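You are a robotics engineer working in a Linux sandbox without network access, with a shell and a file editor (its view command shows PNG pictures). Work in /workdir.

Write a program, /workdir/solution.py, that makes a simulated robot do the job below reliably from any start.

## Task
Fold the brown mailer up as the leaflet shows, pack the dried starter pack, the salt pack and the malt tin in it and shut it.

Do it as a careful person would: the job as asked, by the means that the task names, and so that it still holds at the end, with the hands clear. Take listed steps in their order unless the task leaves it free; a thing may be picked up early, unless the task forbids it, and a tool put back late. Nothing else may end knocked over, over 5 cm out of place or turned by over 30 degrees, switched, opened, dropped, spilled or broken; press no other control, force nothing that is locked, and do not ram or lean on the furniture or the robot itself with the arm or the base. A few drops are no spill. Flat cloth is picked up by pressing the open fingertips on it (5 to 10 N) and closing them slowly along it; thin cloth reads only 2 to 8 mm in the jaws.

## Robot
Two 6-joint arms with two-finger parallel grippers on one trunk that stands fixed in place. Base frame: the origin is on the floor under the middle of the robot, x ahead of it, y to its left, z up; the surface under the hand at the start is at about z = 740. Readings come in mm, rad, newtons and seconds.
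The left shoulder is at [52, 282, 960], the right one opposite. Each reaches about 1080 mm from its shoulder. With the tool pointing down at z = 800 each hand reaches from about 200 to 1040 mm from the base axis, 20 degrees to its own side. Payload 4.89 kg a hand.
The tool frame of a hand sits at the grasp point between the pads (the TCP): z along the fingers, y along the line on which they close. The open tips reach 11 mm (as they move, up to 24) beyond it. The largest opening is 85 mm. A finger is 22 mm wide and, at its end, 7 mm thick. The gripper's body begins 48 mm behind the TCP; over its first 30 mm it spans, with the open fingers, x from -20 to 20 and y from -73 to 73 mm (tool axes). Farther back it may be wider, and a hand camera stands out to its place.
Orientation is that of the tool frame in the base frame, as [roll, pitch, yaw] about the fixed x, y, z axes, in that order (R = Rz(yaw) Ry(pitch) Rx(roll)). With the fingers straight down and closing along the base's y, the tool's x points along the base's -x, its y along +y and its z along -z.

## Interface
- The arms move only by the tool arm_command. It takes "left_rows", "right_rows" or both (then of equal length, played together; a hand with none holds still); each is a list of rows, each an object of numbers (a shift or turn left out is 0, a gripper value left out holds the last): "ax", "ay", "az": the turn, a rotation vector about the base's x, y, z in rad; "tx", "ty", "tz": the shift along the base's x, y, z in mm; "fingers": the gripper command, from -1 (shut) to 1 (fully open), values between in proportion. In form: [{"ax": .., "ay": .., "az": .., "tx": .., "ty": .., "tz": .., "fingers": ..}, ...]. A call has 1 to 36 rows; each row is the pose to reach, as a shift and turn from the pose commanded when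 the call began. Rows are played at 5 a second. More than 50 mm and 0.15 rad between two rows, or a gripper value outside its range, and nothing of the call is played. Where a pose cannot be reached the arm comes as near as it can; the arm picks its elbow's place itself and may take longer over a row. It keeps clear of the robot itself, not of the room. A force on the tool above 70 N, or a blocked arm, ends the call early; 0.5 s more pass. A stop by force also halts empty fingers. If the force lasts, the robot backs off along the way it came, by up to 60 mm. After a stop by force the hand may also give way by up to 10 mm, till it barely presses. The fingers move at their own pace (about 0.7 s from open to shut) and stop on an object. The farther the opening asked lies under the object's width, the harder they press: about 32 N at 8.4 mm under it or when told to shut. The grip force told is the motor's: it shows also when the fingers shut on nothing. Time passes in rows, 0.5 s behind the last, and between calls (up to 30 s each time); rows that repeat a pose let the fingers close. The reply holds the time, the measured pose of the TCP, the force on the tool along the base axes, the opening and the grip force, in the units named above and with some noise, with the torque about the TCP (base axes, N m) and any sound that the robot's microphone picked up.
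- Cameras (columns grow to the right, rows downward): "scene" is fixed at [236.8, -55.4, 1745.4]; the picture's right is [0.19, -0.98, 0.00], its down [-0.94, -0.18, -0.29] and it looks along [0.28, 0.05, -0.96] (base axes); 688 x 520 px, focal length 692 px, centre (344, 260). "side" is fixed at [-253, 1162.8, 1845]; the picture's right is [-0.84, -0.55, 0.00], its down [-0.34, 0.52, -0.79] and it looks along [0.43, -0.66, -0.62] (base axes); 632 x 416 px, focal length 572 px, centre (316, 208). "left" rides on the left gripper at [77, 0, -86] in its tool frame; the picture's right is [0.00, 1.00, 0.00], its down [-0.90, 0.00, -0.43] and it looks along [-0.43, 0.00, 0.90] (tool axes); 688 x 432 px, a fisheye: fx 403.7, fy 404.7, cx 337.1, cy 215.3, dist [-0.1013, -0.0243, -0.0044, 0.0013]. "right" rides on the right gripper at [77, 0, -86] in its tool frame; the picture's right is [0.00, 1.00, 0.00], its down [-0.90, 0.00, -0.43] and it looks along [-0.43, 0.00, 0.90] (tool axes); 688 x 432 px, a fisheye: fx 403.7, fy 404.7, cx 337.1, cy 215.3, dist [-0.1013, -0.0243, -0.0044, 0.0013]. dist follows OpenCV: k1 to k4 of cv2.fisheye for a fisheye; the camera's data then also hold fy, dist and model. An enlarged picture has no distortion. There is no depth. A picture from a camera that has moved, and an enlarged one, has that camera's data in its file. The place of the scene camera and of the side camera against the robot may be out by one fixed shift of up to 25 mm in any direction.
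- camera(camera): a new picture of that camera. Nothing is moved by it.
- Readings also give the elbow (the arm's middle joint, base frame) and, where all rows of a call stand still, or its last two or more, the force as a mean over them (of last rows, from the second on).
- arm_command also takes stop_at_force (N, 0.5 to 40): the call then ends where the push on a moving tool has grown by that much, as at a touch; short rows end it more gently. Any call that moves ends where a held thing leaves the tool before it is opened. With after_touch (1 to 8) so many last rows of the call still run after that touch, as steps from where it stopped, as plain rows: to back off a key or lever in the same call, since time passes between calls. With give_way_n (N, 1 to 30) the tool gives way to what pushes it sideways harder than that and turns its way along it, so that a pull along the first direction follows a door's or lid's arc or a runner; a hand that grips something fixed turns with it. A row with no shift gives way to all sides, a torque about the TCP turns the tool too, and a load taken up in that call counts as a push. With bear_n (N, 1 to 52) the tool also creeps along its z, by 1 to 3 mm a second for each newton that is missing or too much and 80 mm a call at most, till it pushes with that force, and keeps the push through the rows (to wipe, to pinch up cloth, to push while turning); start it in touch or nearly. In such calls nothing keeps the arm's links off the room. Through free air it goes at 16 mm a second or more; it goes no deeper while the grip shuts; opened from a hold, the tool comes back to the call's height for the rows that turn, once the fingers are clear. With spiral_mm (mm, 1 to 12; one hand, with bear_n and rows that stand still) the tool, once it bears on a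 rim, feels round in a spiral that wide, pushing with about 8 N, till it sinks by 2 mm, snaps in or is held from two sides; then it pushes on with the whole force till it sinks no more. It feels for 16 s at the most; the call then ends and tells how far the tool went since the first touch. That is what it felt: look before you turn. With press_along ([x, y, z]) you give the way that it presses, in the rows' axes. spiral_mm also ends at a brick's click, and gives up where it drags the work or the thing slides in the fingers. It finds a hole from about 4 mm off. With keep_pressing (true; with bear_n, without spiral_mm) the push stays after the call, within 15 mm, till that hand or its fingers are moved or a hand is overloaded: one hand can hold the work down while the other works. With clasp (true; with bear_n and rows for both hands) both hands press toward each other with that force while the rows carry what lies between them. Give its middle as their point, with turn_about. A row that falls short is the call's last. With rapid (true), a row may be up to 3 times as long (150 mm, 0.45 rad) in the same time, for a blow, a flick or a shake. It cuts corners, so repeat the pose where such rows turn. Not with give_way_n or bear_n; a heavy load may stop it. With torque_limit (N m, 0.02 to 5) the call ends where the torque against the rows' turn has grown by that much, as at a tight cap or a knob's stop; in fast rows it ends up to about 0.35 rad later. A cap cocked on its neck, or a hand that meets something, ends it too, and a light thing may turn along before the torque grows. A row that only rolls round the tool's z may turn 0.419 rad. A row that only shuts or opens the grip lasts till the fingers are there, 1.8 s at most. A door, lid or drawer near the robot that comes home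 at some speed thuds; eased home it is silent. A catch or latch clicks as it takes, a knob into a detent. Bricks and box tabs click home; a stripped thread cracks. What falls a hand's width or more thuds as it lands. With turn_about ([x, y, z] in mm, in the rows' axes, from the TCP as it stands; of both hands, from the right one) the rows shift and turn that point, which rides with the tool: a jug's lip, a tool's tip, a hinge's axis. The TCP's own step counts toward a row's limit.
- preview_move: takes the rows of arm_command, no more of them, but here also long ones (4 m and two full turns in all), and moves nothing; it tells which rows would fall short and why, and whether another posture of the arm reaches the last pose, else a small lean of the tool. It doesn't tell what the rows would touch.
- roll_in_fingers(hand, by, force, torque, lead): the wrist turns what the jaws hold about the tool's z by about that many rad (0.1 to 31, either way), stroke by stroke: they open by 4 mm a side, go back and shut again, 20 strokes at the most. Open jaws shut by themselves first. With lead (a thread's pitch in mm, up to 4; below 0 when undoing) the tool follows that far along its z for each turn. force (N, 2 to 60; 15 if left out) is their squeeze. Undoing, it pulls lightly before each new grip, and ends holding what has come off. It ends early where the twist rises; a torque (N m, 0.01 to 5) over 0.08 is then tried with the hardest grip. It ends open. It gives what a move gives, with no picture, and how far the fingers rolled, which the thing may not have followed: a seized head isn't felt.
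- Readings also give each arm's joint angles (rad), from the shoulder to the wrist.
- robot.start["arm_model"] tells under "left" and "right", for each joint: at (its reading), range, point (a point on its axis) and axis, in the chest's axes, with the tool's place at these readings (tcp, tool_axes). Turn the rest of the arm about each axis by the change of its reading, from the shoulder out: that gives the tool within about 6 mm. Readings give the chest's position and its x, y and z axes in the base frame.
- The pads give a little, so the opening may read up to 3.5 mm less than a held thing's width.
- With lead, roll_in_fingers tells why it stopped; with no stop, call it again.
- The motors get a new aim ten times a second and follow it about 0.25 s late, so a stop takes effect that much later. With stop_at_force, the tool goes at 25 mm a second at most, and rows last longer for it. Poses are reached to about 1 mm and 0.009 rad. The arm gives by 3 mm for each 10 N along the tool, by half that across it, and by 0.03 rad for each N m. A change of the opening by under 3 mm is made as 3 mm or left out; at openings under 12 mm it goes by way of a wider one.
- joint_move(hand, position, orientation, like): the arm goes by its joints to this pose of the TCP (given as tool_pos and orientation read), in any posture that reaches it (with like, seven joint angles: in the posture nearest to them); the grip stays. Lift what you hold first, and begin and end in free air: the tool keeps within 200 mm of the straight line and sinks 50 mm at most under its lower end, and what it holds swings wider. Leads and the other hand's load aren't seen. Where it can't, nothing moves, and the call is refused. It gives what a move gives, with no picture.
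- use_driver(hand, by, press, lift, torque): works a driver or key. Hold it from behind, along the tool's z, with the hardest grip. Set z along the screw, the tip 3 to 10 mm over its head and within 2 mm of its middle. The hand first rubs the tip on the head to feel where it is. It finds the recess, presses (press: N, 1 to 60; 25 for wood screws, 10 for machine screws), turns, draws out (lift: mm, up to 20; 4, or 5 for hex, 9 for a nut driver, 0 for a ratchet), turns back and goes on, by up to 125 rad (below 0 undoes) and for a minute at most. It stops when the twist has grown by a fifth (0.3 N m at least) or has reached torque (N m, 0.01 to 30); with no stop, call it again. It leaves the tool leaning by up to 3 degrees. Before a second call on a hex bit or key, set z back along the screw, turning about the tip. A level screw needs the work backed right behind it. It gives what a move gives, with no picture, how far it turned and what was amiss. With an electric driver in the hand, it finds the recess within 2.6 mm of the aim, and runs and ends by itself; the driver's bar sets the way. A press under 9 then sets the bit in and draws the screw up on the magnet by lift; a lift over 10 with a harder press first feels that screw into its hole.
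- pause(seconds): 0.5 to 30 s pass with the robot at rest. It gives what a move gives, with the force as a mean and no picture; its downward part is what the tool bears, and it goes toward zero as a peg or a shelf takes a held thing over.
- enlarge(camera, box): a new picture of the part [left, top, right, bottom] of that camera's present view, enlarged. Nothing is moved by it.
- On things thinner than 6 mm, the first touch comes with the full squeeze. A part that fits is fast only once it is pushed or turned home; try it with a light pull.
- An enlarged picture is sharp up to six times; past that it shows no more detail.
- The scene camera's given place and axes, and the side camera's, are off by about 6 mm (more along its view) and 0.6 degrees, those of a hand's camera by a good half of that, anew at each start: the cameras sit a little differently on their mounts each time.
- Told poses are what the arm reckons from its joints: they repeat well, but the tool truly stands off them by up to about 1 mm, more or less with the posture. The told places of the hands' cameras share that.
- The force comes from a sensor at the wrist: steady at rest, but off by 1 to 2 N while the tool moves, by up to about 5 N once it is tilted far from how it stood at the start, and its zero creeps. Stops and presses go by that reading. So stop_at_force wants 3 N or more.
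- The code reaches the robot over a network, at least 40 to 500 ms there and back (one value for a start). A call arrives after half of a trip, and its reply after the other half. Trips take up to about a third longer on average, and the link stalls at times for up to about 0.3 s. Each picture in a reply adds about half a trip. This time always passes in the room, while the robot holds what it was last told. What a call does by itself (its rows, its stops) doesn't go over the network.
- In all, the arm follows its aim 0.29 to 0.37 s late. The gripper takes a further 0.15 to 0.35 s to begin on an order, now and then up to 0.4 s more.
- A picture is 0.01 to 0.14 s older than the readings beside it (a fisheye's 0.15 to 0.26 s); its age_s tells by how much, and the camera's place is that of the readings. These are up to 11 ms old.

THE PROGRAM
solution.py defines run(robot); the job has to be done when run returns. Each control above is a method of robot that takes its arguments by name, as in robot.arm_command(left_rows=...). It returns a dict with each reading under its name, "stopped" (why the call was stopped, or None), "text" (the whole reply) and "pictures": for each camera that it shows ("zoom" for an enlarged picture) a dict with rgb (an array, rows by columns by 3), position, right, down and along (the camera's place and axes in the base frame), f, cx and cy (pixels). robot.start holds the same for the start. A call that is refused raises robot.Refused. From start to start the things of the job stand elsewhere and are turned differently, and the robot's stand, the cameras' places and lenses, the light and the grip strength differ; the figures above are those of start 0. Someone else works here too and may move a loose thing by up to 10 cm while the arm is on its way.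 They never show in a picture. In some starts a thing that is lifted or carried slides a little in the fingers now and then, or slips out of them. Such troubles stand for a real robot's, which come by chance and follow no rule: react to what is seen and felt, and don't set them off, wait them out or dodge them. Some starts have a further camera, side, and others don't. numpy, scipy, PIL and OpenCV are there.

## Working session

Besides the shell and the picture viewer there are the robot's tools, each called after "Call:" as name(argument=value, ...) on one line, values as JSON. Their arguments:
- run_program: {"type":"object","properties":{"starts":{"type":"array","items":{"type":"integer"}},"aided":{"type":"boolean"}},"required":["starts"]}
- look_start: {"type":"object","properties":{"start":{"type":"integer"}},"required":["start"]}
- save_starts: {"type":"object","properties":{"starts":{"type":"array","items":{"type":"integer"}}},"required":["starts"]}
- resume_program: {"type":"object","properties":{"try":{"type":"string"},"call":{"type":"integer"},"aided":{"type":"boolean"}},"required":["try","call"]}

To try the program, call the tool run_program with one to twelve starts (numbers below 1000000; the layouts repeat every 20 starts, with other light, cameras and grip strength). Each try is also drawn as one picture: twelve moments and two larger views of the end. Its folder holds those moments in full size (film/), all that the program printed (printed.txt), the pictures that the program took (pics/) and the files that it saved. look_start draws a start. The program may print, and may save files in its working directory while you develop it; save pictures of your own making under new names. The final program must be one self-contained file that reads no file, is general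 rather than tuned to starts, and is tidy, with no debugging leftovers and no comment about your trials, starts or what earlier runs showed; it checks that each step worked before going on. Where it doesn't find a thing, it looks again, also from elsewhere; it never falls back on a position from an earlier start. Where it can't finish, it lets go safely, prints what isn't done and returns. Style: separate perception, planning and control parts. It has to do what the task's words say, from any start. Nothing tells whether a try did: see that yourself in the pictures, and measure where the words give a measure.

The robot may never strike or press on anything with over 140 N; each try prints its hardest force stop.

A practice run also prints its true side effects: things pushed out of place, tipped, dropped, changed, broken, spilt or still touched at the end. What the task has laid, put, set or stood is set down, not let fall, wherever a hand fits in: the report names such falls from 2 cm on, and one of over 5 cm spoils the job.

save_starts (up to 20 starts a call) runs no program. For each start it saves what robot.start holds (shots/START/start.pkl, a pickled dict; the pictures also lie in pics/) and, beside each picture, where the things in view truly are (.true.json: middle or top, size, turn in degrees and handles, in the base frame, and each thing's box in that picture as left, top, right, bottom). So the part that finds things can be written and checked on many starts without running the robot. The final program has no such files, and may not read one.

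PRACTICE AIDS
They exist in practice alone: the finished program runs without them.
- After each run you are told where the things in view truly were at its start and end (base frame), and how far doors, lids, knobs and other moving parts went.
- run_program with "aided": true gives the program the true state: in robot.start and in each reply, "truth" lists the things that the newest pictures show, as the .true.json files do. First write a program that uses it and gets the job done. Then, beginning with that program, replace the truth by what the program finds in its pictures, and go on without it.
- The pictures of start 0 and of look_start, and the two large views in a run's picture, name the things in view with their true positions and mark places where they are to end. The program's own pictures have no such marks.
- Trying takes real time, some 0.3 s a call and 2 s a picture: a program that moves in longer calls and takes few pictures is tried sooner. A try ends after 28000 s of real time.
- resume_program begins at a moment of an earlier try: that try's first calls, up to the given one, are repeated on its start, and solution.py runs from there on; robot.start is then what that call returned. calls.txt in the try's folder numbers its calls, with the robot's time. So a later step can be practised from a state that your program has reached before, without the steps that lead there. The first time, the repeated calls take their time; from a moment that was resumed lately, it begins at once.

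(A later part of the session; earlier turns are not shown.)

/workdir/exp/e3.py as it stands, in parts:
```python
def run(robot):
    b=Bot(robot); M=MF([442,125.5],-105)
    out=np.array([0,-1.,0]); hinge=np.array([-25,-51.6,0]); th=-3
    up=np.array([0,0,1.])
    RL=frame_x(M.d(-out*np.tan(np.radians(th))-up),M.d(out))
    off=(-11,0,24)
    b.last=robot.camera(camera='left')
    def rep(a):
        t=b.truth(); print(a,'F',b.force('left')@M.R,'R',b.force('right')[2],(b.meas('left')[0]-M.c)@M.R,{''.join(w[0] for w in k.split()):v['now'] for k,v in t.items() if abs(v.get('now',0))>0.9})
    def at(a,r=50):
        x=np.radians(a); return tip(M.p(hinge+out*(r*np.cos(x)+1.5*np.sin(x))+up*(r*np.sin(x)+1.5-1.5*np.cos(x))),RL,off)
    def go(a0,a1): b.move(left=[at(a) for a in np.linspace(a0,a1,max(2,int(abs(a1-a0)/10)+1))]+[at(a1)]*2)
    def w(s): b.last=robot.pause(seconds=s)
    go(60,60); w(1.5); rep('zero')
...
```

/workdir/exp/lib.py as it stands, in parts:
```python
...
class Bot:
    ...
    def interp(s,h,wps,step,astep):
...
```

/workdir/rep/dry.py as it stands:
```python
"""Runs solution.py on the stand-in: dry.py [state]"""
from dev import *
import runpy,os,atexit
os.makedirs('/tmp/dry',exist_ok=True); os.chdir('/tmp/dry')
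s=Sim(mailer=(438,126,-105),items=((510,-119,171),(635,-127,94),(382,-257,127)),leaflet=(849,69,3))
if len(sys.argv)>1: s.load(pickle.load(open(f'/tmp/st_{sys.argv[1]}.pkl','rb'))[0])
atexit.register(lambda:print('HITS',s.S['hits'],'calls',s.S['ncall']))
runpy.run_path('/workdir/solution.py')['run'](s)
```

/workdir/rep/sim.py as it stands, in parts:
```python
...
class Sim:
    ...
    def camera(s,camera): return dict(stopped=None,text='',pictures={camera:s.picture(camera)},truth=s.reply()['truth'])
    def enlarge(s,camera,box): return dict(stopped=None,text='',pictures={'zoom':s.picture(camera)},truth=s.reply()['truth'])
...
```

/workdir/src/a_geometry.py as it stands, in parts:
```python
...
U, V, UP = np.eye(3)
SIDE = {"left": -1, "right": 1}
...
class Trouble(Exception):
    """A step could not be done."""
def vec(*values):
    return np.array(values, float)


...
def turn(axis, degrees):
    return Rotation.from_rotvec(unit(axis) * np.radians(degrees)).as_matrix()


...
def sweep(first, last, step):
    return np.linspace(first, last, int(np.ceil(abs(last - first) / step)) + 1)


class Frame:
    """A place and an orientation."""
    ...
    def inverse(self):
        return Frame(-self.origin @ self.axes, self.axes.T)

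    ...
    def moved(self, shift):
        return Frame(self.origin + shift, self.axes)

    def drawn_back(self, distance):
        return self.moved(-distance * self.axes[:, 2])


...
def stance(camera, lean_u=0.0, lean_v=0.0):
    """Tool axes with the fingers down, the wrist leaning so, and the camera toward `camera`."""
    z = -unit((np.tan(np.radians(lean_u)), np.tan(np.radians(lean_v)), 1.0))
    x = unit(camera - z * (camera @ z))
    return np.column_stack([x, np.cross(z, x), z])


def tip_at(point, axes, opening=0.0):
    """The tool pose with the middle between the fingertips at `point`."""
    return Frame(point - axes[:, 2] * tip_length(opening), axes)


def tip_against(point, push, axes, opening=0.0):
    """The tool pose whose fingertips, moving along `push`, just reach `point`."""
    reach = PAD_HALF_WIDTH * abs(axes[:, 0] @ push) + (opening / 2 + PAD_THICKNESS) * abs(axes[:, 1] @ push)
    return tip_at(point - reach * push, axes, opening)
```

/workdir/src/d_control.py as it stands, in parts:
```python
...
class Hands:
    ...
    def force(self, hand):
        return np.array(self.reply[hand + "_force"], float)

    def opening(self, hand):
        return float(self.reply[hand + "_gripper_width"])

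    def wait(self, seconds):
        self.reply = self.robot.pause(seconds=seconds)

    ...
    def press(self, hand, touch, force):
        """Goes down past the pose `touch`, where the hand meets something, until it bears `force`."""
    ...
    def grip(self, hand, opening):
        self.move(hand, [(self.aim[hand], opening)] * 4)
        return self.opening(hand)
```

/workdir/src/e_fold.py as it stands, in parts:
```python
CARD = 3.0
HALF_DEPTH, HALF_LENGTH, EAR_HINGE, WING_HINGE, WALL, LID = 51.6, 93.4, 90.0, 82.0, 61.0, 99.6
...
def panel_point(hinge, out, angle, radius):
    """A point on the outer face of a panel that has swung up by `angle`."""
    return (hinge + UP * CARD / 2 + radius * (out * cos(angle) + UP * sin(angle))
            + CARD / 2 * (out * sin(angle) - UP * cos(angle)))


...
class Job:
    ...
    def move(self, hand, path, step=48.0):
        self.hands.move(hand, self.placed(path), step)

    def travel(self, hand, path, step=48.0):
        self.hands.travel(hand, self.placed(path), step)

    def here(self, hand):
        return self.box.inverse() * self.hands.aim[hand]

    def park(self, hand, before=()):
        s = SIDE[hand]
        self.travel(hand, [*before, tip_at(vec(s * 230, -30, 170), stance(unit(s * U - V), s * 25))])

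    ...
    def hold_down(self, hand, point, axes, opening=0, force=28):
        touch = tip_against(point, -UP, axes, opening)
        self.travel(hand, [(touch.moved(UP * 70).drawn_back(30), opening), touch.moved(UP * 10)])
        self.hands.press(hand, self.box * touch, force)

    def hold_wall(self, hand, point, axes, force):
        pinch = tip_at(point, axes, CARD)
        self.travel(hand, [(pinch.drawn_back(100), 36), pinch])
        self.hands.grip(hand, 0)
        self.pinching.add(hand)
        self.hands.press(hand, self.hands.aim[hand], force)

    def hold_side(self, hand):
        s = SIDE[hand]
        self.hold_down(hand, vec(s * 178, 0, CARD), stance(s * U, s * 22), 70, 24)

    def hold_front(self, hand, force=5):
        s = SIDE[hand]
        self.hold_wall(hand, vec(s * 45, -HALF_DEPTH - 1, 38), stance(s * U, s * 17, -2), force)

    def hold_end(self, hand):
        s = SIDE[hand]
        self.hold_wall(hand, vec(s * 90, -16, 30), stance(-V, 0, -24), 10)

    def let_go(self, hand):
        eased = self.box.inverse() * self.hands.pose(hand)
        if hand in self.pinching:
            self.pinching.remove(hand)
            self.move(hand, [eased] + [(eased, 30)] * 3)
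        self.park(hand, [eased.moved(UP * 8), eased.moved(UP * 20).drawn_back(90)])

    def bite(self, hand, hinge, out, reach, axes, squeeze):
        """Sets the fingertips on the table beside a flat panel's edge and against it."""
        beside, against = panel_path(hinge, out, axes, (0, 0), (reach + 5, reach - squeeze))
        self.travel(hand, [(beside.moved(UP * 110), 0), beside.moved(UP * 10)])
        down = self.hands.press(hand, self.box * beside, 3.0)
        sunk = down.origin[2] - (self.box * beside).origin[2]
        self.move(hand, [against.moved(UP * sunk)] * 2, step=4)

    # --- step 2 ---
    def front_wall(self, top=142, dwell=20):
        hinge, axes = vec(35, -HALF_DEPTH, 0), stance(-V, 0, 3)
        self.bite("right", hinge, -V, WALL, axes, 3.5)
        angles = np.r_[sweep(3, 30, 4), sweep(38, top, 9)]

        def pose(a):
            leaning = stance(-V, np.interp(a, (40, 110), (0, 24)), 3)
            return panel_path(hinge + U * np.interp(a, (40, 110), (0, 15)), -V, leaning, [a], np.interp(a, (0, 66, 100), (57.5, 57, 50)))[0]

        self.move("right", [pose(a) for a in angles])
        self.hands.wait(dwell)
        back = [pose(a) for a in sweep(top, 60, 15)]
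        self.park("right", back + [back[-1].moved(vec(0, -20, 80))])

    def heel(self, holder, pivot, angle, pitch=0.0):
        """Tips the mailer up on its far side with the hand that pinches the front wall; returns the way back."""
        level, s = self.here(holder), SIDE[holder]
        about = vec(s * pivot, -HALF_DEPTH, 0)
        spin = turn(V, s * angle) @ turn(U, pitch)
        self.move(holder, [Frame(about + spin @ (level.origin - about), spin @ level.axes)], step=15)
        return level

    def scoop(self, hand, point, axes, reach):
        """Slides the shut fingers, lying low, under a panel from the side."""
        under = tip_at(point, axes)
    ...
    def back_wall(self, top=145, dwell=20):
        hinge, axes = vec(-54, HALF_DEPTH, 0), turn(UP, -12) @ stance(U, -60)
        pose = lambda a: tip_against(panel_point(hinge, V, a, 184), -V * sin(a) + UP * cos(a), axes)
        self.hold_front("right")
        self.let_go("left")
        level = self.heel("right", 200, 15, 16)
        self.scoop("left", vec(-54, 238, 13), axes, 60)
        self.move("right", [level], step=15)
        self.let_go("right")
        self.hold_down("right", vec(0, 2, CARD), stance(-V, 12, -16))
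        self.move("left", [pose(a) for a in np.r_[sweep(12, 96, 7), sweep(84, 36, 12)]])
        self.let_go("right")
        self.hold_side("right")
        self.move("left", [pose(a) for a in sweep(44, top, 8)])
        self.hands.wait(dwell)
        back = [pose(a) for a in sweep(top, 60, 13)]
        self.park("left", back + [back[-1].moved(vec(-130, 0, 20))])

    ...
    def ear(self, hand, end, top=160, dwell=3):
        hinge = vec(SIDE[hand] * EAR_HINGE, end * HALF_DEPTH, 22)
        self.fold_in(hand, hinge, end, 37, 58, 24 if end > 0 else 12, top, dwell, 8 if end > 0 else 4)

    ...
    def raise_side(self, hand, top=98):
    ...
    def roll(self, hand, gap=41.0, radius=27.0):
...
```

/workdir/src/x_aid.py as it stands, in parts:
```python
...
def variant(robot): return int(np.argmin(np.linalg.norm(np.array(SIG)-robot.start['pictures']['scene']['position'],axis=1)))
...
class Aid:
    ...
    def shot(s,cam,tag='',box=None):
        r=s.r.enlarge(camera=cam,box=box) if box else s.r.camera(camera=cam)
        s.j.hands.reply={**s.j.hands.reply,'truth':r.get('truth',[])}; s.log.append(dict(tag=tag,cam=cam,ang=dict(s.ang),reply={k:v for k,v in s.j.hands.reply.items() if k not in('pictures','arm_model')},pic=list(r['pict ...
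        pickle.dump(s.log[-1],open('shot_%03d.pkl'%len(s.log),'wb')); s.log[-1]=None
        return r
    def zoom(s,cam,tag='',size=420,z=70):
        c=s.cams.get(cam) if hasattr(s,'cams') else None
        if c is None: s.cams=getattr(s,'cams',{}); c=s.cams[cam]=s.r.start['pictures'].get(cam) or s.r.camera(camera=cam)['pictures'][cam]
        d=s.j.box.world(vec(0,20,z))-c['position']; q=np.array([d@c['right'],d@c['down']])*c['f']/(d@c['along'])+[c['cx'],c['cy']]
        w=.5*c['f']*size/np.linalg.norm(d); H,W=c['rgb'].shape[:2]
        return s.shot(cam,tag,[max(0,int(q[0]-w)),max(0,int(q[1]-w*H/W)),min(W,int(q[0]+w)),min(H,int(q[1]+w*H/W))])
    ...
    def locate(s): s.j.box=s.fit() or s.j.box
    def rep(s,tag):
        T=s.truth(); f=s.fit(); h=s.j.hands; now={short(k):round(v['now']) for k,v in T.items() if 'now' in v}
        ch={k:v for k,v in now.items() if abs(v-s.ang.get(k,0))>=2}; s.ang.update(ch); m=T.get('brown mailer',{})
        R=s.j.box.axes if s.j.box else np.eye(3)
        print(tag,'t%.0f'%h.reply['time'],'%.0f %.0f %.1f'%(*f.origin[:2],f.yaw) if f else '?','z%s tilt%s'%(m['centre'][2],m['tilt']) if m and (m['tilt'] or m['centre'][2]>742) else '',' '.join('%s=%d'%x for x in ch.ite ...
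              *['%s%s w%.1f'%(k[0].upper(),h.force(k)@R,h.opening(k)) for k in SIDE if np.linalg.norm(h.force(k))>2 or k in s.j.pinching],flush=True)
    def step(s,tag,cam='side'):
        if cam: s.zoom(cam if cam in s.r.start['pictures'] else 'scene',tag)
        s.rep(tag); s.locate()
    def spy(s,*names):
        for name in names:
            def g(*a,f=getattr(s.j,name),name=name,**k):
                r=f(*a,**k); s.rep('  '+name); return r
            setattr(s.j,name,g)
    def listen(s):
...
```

```bash
cd /workdir
python3 - <<'E'
p='src/e_fold.py'; t=open(p).read()
a=t.index('    def let_go'); b=t.index('    def heel')
t=t[:a]+'''    def let_go(self, hand):
        eased = self.box.inverse() * self.hands.pose(hand)
        if hand in self.pinching:
            self.pinching.remove(hand)
            self.move(hand, [(eased, 32)] * 4)
        elif self.hands.opening(hand) > 20:
            self.move(hand, [(eased, 85)] * 3)
        self.park(hand, [eased.moved(UP * 8), eased.moved(UP * 20).drawn_back(90)])

    # --- step 2 ---
    def prise_front_wall(self, hand, axes, top=115, squeeze=11.0):
        """Presses the fingertips against the flat wall's edge and carries it up by friction."""
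        hinge = vec(0, -HALF_DEPTH, 0)
        pose = lambda a, r: tip_against(panel_point(hinge, -V, a, r), V, axes)
        beside = pose(0, WALL + 7).moved(-UP * 0.0)
        self.travel(hand, [(beside.moved(UP * 110), 0), beside.moved(UP * 10)])
        free = self.hands.force(hand) @ self.box.axes[:, 1]
        down = self.box.inverse() * self.hands.press(hand, self.box * beside, 3.0)
        advance = 6.0
        while True:
            self.move(hand, [down.moved(V * advance)] * 2, step=4)
            missing = squeeze + self.hands.force(hand) @ self.box.axes[:, 1] - free
            if missing < 1.5:
                break
            advance += min(missing / 3.5, 2.5)
            if advance > 22:
                raise Trouble("the front wall's edge was not felt")
        interference = squeeze / 3.5
        hinge = hinge + V * (advance - 7 - interference)
        angles = np.r_[sweep(3, 30, 4), sweep(37, top, 8)]
        radii = np.interp(angles, (66, 100), (WALL - interference, 50))
        self.move(hand, [pose(a, r) for a, r in zip(angles, radii)])
        self.travel(hand, [pose(a, 50) for a in sweep(top, 45, 14)] + [pose(45, 50).moved(vec(0, -15, 70))])

    def wall_pinch(self, u, camera, lean, angle):
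        """The tool pose that pinches the front wall when that stands at `angle`."""
        foot, spin = vec(0, -HALF_DEPTH, CARD / 2), turn(U, 90 - angle)
        return Frame(foot - spin @ foot, spin) * tip_at(vec(u, -HALF_DEPTH, 36), stance(camera, lean), CARD)

    def slide(self, hand, camera, goal):
        pinch = self.wall_pinch(SIDE[hand] * 28, camera, 0, 86)
        wide = pinch.moved(vec(0, -10, -2))
        self.travel(hand, [(wide.moved(UP * 90), 72), wide])
        self.hands.grip(hand, 0)
        self.pinching.add(hand)
        self.hands.move(hand, [self.box * wide.moved(UP * 2), goal * pinch], step=25)
        self.box = goal
        self.let_go(hand)

    def fold_front_wall(self, top=142, dwell=20):
        pose = lambda a: self.wall_pinch(45, U, 17, a)
        self.hold_front("right", 66)
        sunk = self.here("right").origin[2] - pose(88).origin[2]
        self.move("right", [pose(a).moved(UP * sunk) for a in sweep(88, top, 6)])
        self.hands.wait(dwell)
        self.move("right", [pose(a).moved(UP * sunk) for a in sweep(top, 88, 8)])

'''+t[b:]
a=t.index('    def hold_wall'); b=t.index('    def hold_end')
t=t[:a]+'''    def hold_wall(self, hand, pinch, gap, force):
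        self.travel(hand, [(pinch.drawn_back(100), gap), pinch])
        self.hands.grip(hand, 0)
        self.pinching.add(hand)
        self.hands.press(hand, self.hands.aim[hand], force)

    def hold_side(self, hand):
        s = SIDE[hand]
        self.hold_down(hand, vec(s * 178, 0, CARD), stance(s * U, s * 22), 70, 24)

    def hold_front(self, hand, gap=44, force=5):
        s = SIDE[hand]
        self.hold_wall(hand, self.wall_pinch(s * 45, s * U, s * 17, 88), gap, force)

'''+t[b:]
t=t.replace("self.hold_wall(hand, vec(s * 90, -16, 30), stance(-V, 0, -24), 10)","self.hold_wall(hand, tip_at(vec(s * 90, -16, 30), stance(-V, 0, -24), 10), 36, 10)")
t=t.replace('''        self.hold_front("right")
        self.let_go("left")
        level = self.heel("right", 200''','''        level = self.heel("right", 200''').replace(".moved(-UP * 0.0)","")
open(p,'w').write(t)
p='src/d_control.py'; t=open(p).read()
t=t.replace("[(self.aim[hand], opening)] * 4)","[(self.aim[hand], opening)] * 6)")
open(p,'w').write(t)
p='src/x_aid.py'; t=open(p).read()
t=t.replace("'z%s tilt%s'%","'z%.0f tilt%.0f'%").replace("(m['tilt'] or m['centre'][2]>742)","(m['tilt']>.5 or m['centre'][2]>742)")
t+='''
def run(robot):
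    j=Job(robot); a=Aid(robot,j); a.listen()
    try: trial(robot,j,a,variant(robot) if 'scene' in robot.start['pictures'] else 0)
    except Trouble as e: print('TROUBLE',e); a.step('trouble')
'''
open(p,'w').write(t)
E
cat > exp/e4.py <<'E'
def trial(robot,j,a,v):
    a.shot('scene'); a.locate(); a.rep('start')
    ft,fd,bt,bd,et,ed=[(142,20,145,20,160,3),(134,29,145,5,150,12)][v%2]
    a.spy('hold_front','heel','scoop','hold_side')
    j.park('right'); j.hold_down('left',vec(0,20,3),stance(V-1.3*U,-24,20))
    j.prise_front_wall('right',stance(-V,0,3)); a.step('prised'); j.let_go('left')
    j.slide('right',U,Frame.level(425,280,740,-90)); a.step('slid')
    j.fold_front_wall(ft,fd); a.step('front')
    j.back_wall(bt,bd); a.step('back')
    j.ear('left',1,et,ed); a.rep('ear'); j.ear('left',-1,et,ed); j.park('left'); a.step('lears')
    j.hold_side('left'); j.let_go('right')
    j.ear('right',1,et,ed); a.rep('ear'); j.ear('right',-1,et,ed); j.park('right'); a.step('ears')
    j.hold_front('right'); j.let_go('left'); j.raise_side('left'); a.step('lside')
    j.let_go('right'); j.hold_front('left'); j.raise_side('right'); a.step('rside')
    j.roll('right'); a.step('rroll')
    j.let_go('left'); j.roll('left'); a.step('lroll')
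    j.let_go('left'); j.let_go('right'); a.step('walls'); a.zoom('scene','walls',300)
E
./mk exp/e4.py; ./r rep/dry.py 2>&1 | cut -c1-300 | head -40
```

```text
start t0 438 126 -105.0  
prised t23 439 126 -105.0  fw=59 L[-0.   0.7 27.1] w-0.0
slid t38 446 279 -90.0  
  hold_front t47 447 278 -90.0  fw=87 R[ 0.5  3.2 16.2] w2.6
  wait t69 448 278 -90.0  fw=142 lfe=-14 rfe=-14 R[ 0.2 -2.8  6.3] w2.6
front t72 446 278 -90.0  fw=88 lfe=-3 rfe=-3 R[ 0.   0.1 -0.1] w2.6
  heel t73 445 271 -90.1 z791 tilt15 fw=71 row=2 R[-0.1 -0.1 -0.3] w2.6
  scoop t78 445 270 -90.3 z788 tilt14 fw=68 R[-0.1  0.1 -0.3] w2.6
  hold_side t97 451 275 -91.4  fw=81 bw=44 row=0 R[-0.4 -0.  22.9] w70.0
  wait t120 447 275 -90.4  bw=132 lid=19 tf=2 lbe=-4 rbe=-4 R[ 0.  -0.  22.9] w70.0
back t127 447 275 -90.4  bw=75 lid=5 tf=0 lbe=0 rbe=0 R[ 0.  -0.  22.9] w70.0
  wait t136 446 275 -89.9  bw=68 lbe=153 R[ 0.3 -0.1 22.8] w70.0
ear t138 446 275 -90.0  bw=75 lbe=85 R[ 0.1 -0.  22.9] w70.0
  wait t146 449 275 -90.8  fw=74 lfe=154 R[ 0.3  0.1 22.8] w70.0
lears t151 449 275 -90.8  fw=81 lfe=85 R[ 0.  -0.  22.9] w70.0
  hold_side t154 449 275 -90.8   L[ 0.4 -0.  22.9] w70.0 R[-0.  -0.  22.9] w70.0
  wait t167 447 275 -91.3  bw=68 rbe=153 L[-0.3 -0.1 22.8] w70.0
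ear t169 447 275 -91.2  bw=76 rbe=85 L[-0.1 -0.  22.8] w70.0
  wait t177 449 275 -90.7  fw=75 rfe=152 L[-0.3  0.1 22.8] w70.0
ears t182 448 275 -90.8  fw=81 rfe=84 L[-0.   0.  22.8] w70.0
  hold_front t187 448 275 -90.8  fw=88 L[-0.   0.  22.8] w70.0 R[ 0.2 -0.1  4.7] w2.6
  heel t192 448 272 -90.8 z765 tilt11 fw=84 row=7 rwt=3 riw=2 R[-0.4 -0.   0.3] w2.6
  scoop t197 448 271 -91.0 z762 tilt9 row=5 R[-0.2  0.1 -0. ] w2.6
lside t207 448 275 -90.8  fw=88 low=46 row=0 rwt=0 riw=0 R[-0.  -0.   0.5] w2.6
  hold_front t217 448 275 -90.8   L[-0.  -0.1  4.7] w2.6
  heel t218 448 278 -90.8 z762 tilt12 fw=81 L[-0.1  0.  -0.1] w2.6
  scoop t223 448 278 -90.9 z761 tilt11  L[ 0.2  0.  -0.1] w2.6
rside t232 448 275 -90.8  fw=88 row=46 L[-0.1  0.1  1.4] w2.6
rroll t245 448 276 -90.7 z742 tilt0 bw=83 rbe=90 rfe=90 row=90 rwt=57 riw=122 L[-0.1  0.1  1.1] w2.6 R[ 0.1 -0.1 -1.6] w8.4
    > t263.0 sound: a click
lroll t263 448 276 -90.8 z743 tilt1 fw=86 bw=85 lbe=89 lfe=89 low=89 lwt=83 liw=97 rwt=55 riw=125 L[-2.2 -0.2 -2.9] w9.0 R[2.2 0.2 2.3] w8.2
walls t271 372 105 -48.2 z859 tilt17 lwt=87 liw=92 row=87 rwt=46 riw=100
HITS {('arms', 6, 7, 20): 19.7, ('arms', 5, 7, 20): 19.9, ('hands', 'left box', 'right box', 10): 20.8} calls 90
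```

```bash
cd /workdir; ls; ls exp src rep runs; cat mk r build.py
```

```text
build.py
exp
g1.py
geo.py
last.sh
mk
pics
r
rect.py
rep
runs
sheet.py
shots
solution.py
src
start0
view
exp:
e1.py
e2.py
e3.py
e4.py
lib.py

rep:
arm.py
clear.py
dev.py
dry.py
sim.py

runs:
002_start1
003_start15
004_start15
005_start15
007_start115
007_start15
007_start35
007_start55
007_start75
007_start95
008_start15
008_start35
008_start55
009_start15
009_start35
010_start15
011_start15
011_start35
011_start55
011_start75
012_start15
012_start35
012_start55
012_start75

src:
a_geometry.py
d_control.py
e_fold.py
x_aid.py
#!/bin/bash
cd /workdir; python3 build.py src/a_geometry.py src/d_control.py src/e_fold.py src/x_aid.py "$@"
#!/bin/bash
PYTHONPATH=$PYTHONPATH:/workdir/rep:/workdir python3 "$@"
import sys,glob
def text(parts): return ''.join(open(p).read() for p in parts)
if __name__=='__main__':
    open('/workdir/solution.py','w').write(text(sys.argv[1:]))
```

```bash
cd /workdir; cat src/a_geometry.py src/d_control.py
```

```text
import numpy as np
import cv2
from scipy.optimize import least_squares
from scipy.spatial.transform import Rotation

# ======================================================================================
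# Geometry: small helpers, the gripper and the mailer (mm and degrees throughout)
# ======================================================================================

U, V, UP = np.eye(3)
SIDE = {"left": -1, "right": 1}
OTHER = {"left": "right", "right": "left"}


class Trouble(Exception):
    """A step could not be done."""


def vec(*values):
    return np.array(values, float)


def unit(v):
    return np.asarray(v, float) / np.linalg.norm(v)


def sin(degrees):
    return np.sin(np.radians(degrees))


def cos(degrees):
    return np.cos(np.radians(degrees))


def wrap(degrees, period=360.0):
    return (degrees + period / 2) % period - period / 2


def turn(axis, degrees):
    return Rotation.from_rotvec(unit(axis) * np.radians(degrees)).as_matrix()


def blend(first, last, part):
    """The orientation that lies so far on the way from one to the other."""
    return Rotation.from_rotvec(Rotation.from_matrix(last @ first.T).as_rotvec() * part).as_matrix() @ first


def sweep(first, last, step):
    return np.linspace(first, last, int(np.ceil(abs(last - first) / step)) + 1)


class Frame:
    """A place and an orientation."""

    def __init__(self, origin, axes):
        self.origin, self.axes = np.asarray(origin, float), np.asarray(axes, float)

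    @classmethod
    def level(cls, x, y, z, yaw):
        return cls((x, y, z), turn(UP, yaw))

    @property
    def yaw(self):
        return np.degrees(np.arctan2(self.axes[1, 0], self.axes[0, 0]))

    def __mul__(self, other):
        return Frame(self.world(other.origin), self.axes @ other.axes)

    def inverse(self):
        return Frame(-self.origin @ self.axes, self.axes.T)

    def world(self, points):
        return np.asarray(points) @ self.axes.T + self.origin

    def local(self, points):
        return (np.asarray(points) - self.origin) @ self.axes

    def moved(self, shift):
        return Frame(self.origin + shift, self.axes)

    def drawn_back(self, distance):
        return self.moved(-distance * self.axes[:, 2])


PAD_HALF_WIDTH, PAD_THICKNESS = 11.0, 6.7


def tip_length(opening):
    """How far the fingertips reach beyond the TCP at this opening."""
    return np.sqrt(57.5 ** 2 - (opening / 2 - 5.5) ** 2) - 33.0


def stance(camera, lean_u=0.0, lean_v=0.0):
    """Tool axes with the fingers down, the wrist leaning so, and the camera toward `camera`."""
    z = -unit((np.tan(np.radians(lean_u)), np.tan(np.radians(lean_v)), 1.0))
    x = unit(camera - z * (camera @ z))
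    return np.column_stack([x, np.cross(z, x), z])


def tip_at(point, axes, opening=0.0):
    """The tool pose with the middle between the fingertips at `point`."""
    return Frame(point - axes[:, 2] * tip_length(opening), axes)


def tip_against(point, push, axes, opening=0.0):
    """The tool pose whose fingertips, moving along `push`, just reach `point`."""
    reach = PAD_HALF_WIDTH * abs(axes[:, 0] @ push) + (opening / 2 + PAD_THICKNESS) * abs(axes[:, 1] @ push)
    return tip_at(point - reach * push, axes, opening)

# ======================================================================================
# Control: moving the two hands
# ======================================================================================

class Hands:
    """Turns paths of tool poses into the robot's rows and keeps the latest readings."""

    def __init__(self, robot):
        self.robot, self.reply = robot, robot.start
        self.aim = {hand: self.pose(hand) for hand in SIDE}

    def pose(self, hand):
        axes = Rotation.from_euler("xyz", self.reply[hand + "_orientation"]).as_matrix()
        return Frame(self.reply[hand + "_tool_pos"], axes)

    def force(self, hand):
        return np.array(self.reply[hand + "_force"], float)

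    def opening(self, hand):
        return float(self.reply[hand + "_gripper_width"])

    def wait(self, seconds):
        self.reply = self.robot.pause(seconds=seconds)

    def _steps(self, hand, path, step):
        """Cuts a path of poses, or (pose, opening) pairs, into steps that one row can make."""
        here, steps = self.aim[hand], []
        for stop in path:
            there, opening = stop if isinstance(stop, tuple) else (stop, None)
            shift = there.origin - here.origin
            spin = Rotation.from_matrix(there.axes @ here.axes.T).as_rotvec()
            count = max(1, int(np.ceil(max(np.linalg.norm(shift) / step, np.linalg.norm(spin) / 0.145) - 1e-6)))
            for part in np.arange(1, count + 1) / count:
                axes = Rotation.from_rotvec(spin * part).as_matrix() @ here.axes
                steps.append((Frame(here.origin + shift * part, axes), opening))
            here = there
        return steps

    def _row(self, hand, pose, opening):
        start = self.aim[hand]
        spin = Rotation.from_matrix(pose.axes @ start.axes.T).as_rotvec()
        row = dict(zip(("tx", "ty", "tz", "ax", "ay", "az"), map(float, np.r_[pose.origin - start.origin, spin])))
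        if opening is not None:
            row["fingers"] = float(np.clip(opening / 42.5 - 1, -1, 1))
        return row

    def play(self, paths, step=48.0, **options):
        """Moves the hands along their paths together; returns why it stopped early, or None."""
        steps = {hand: self._steps(hand, path, step) for hand, path in paths.items()}
        count = max(map(len, steps.values()))
        for first in range(0, count, 36):
            part = {hand: [each[min(i, len(each) - 1)] for i in range(first, min(first + 36, count))]
                    for hand, each in steps.items()}
            rows = {hand + "_rows": [self._row(hand, *each) for each in part[hand]] for hand in part}
            self.reply = self.robot.arm_command(**rows, **options)
            if self.reply["stopped"]:
                self.aim = {hand: self.pose(hand) for hand in SIDE}
                return self.reply["stopped"]
            self.aim.update({hand: part[hand][-1][0] for hand in part})
        return None

    def move(self, hand, path, step=48.0):
        stopped = self.play({hand: path}, step)
        if stopped:
            raise Trouble(f"the {hand} hand was stopped: {stopped}")

    def travel(self, hand, path, step=48.0):
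        """A move that ends in free air, where the reading of the pose can be taken as the aim."""
        self.move(hand, path, step)
        miss = np.linalg.norm(self.pose(hand).origin - self.aim[hand].origin)
        self.aim[hand] = self.pose(hand)
        if miss > 8:
            raise Trouble(f"the {hand} hand fell {miss:.0f} mm short")

    def press(self, hand, touch, force):
        """Goes down past the pose `touch`, where the hand meets something, until it bears `force`."""
        along = touch.axes[:, 2]
        give = -0.18 * UP - 0.13 * along * along[2]  # mm for each N; the arm is softer along the tool
        free = self.force(hand)[2]
        pose = touch.moved(give * force)
        self.move(hand, [touch.moved(UP * 2), pose], step=12)
        for _ in range(3):
            missing = force - (self.force(hand)[2] - free)
            if abs(missing) < max(1.2, 0.2 * force):
                break
            pose = pose.moved(give * missing)
            self.move(hand, [pose])
        return pose

    def grip(self, hand, opening):
        self.move(hand, [(self.aim[hand], opening)] * 6)
        return self.opening(hand)
```

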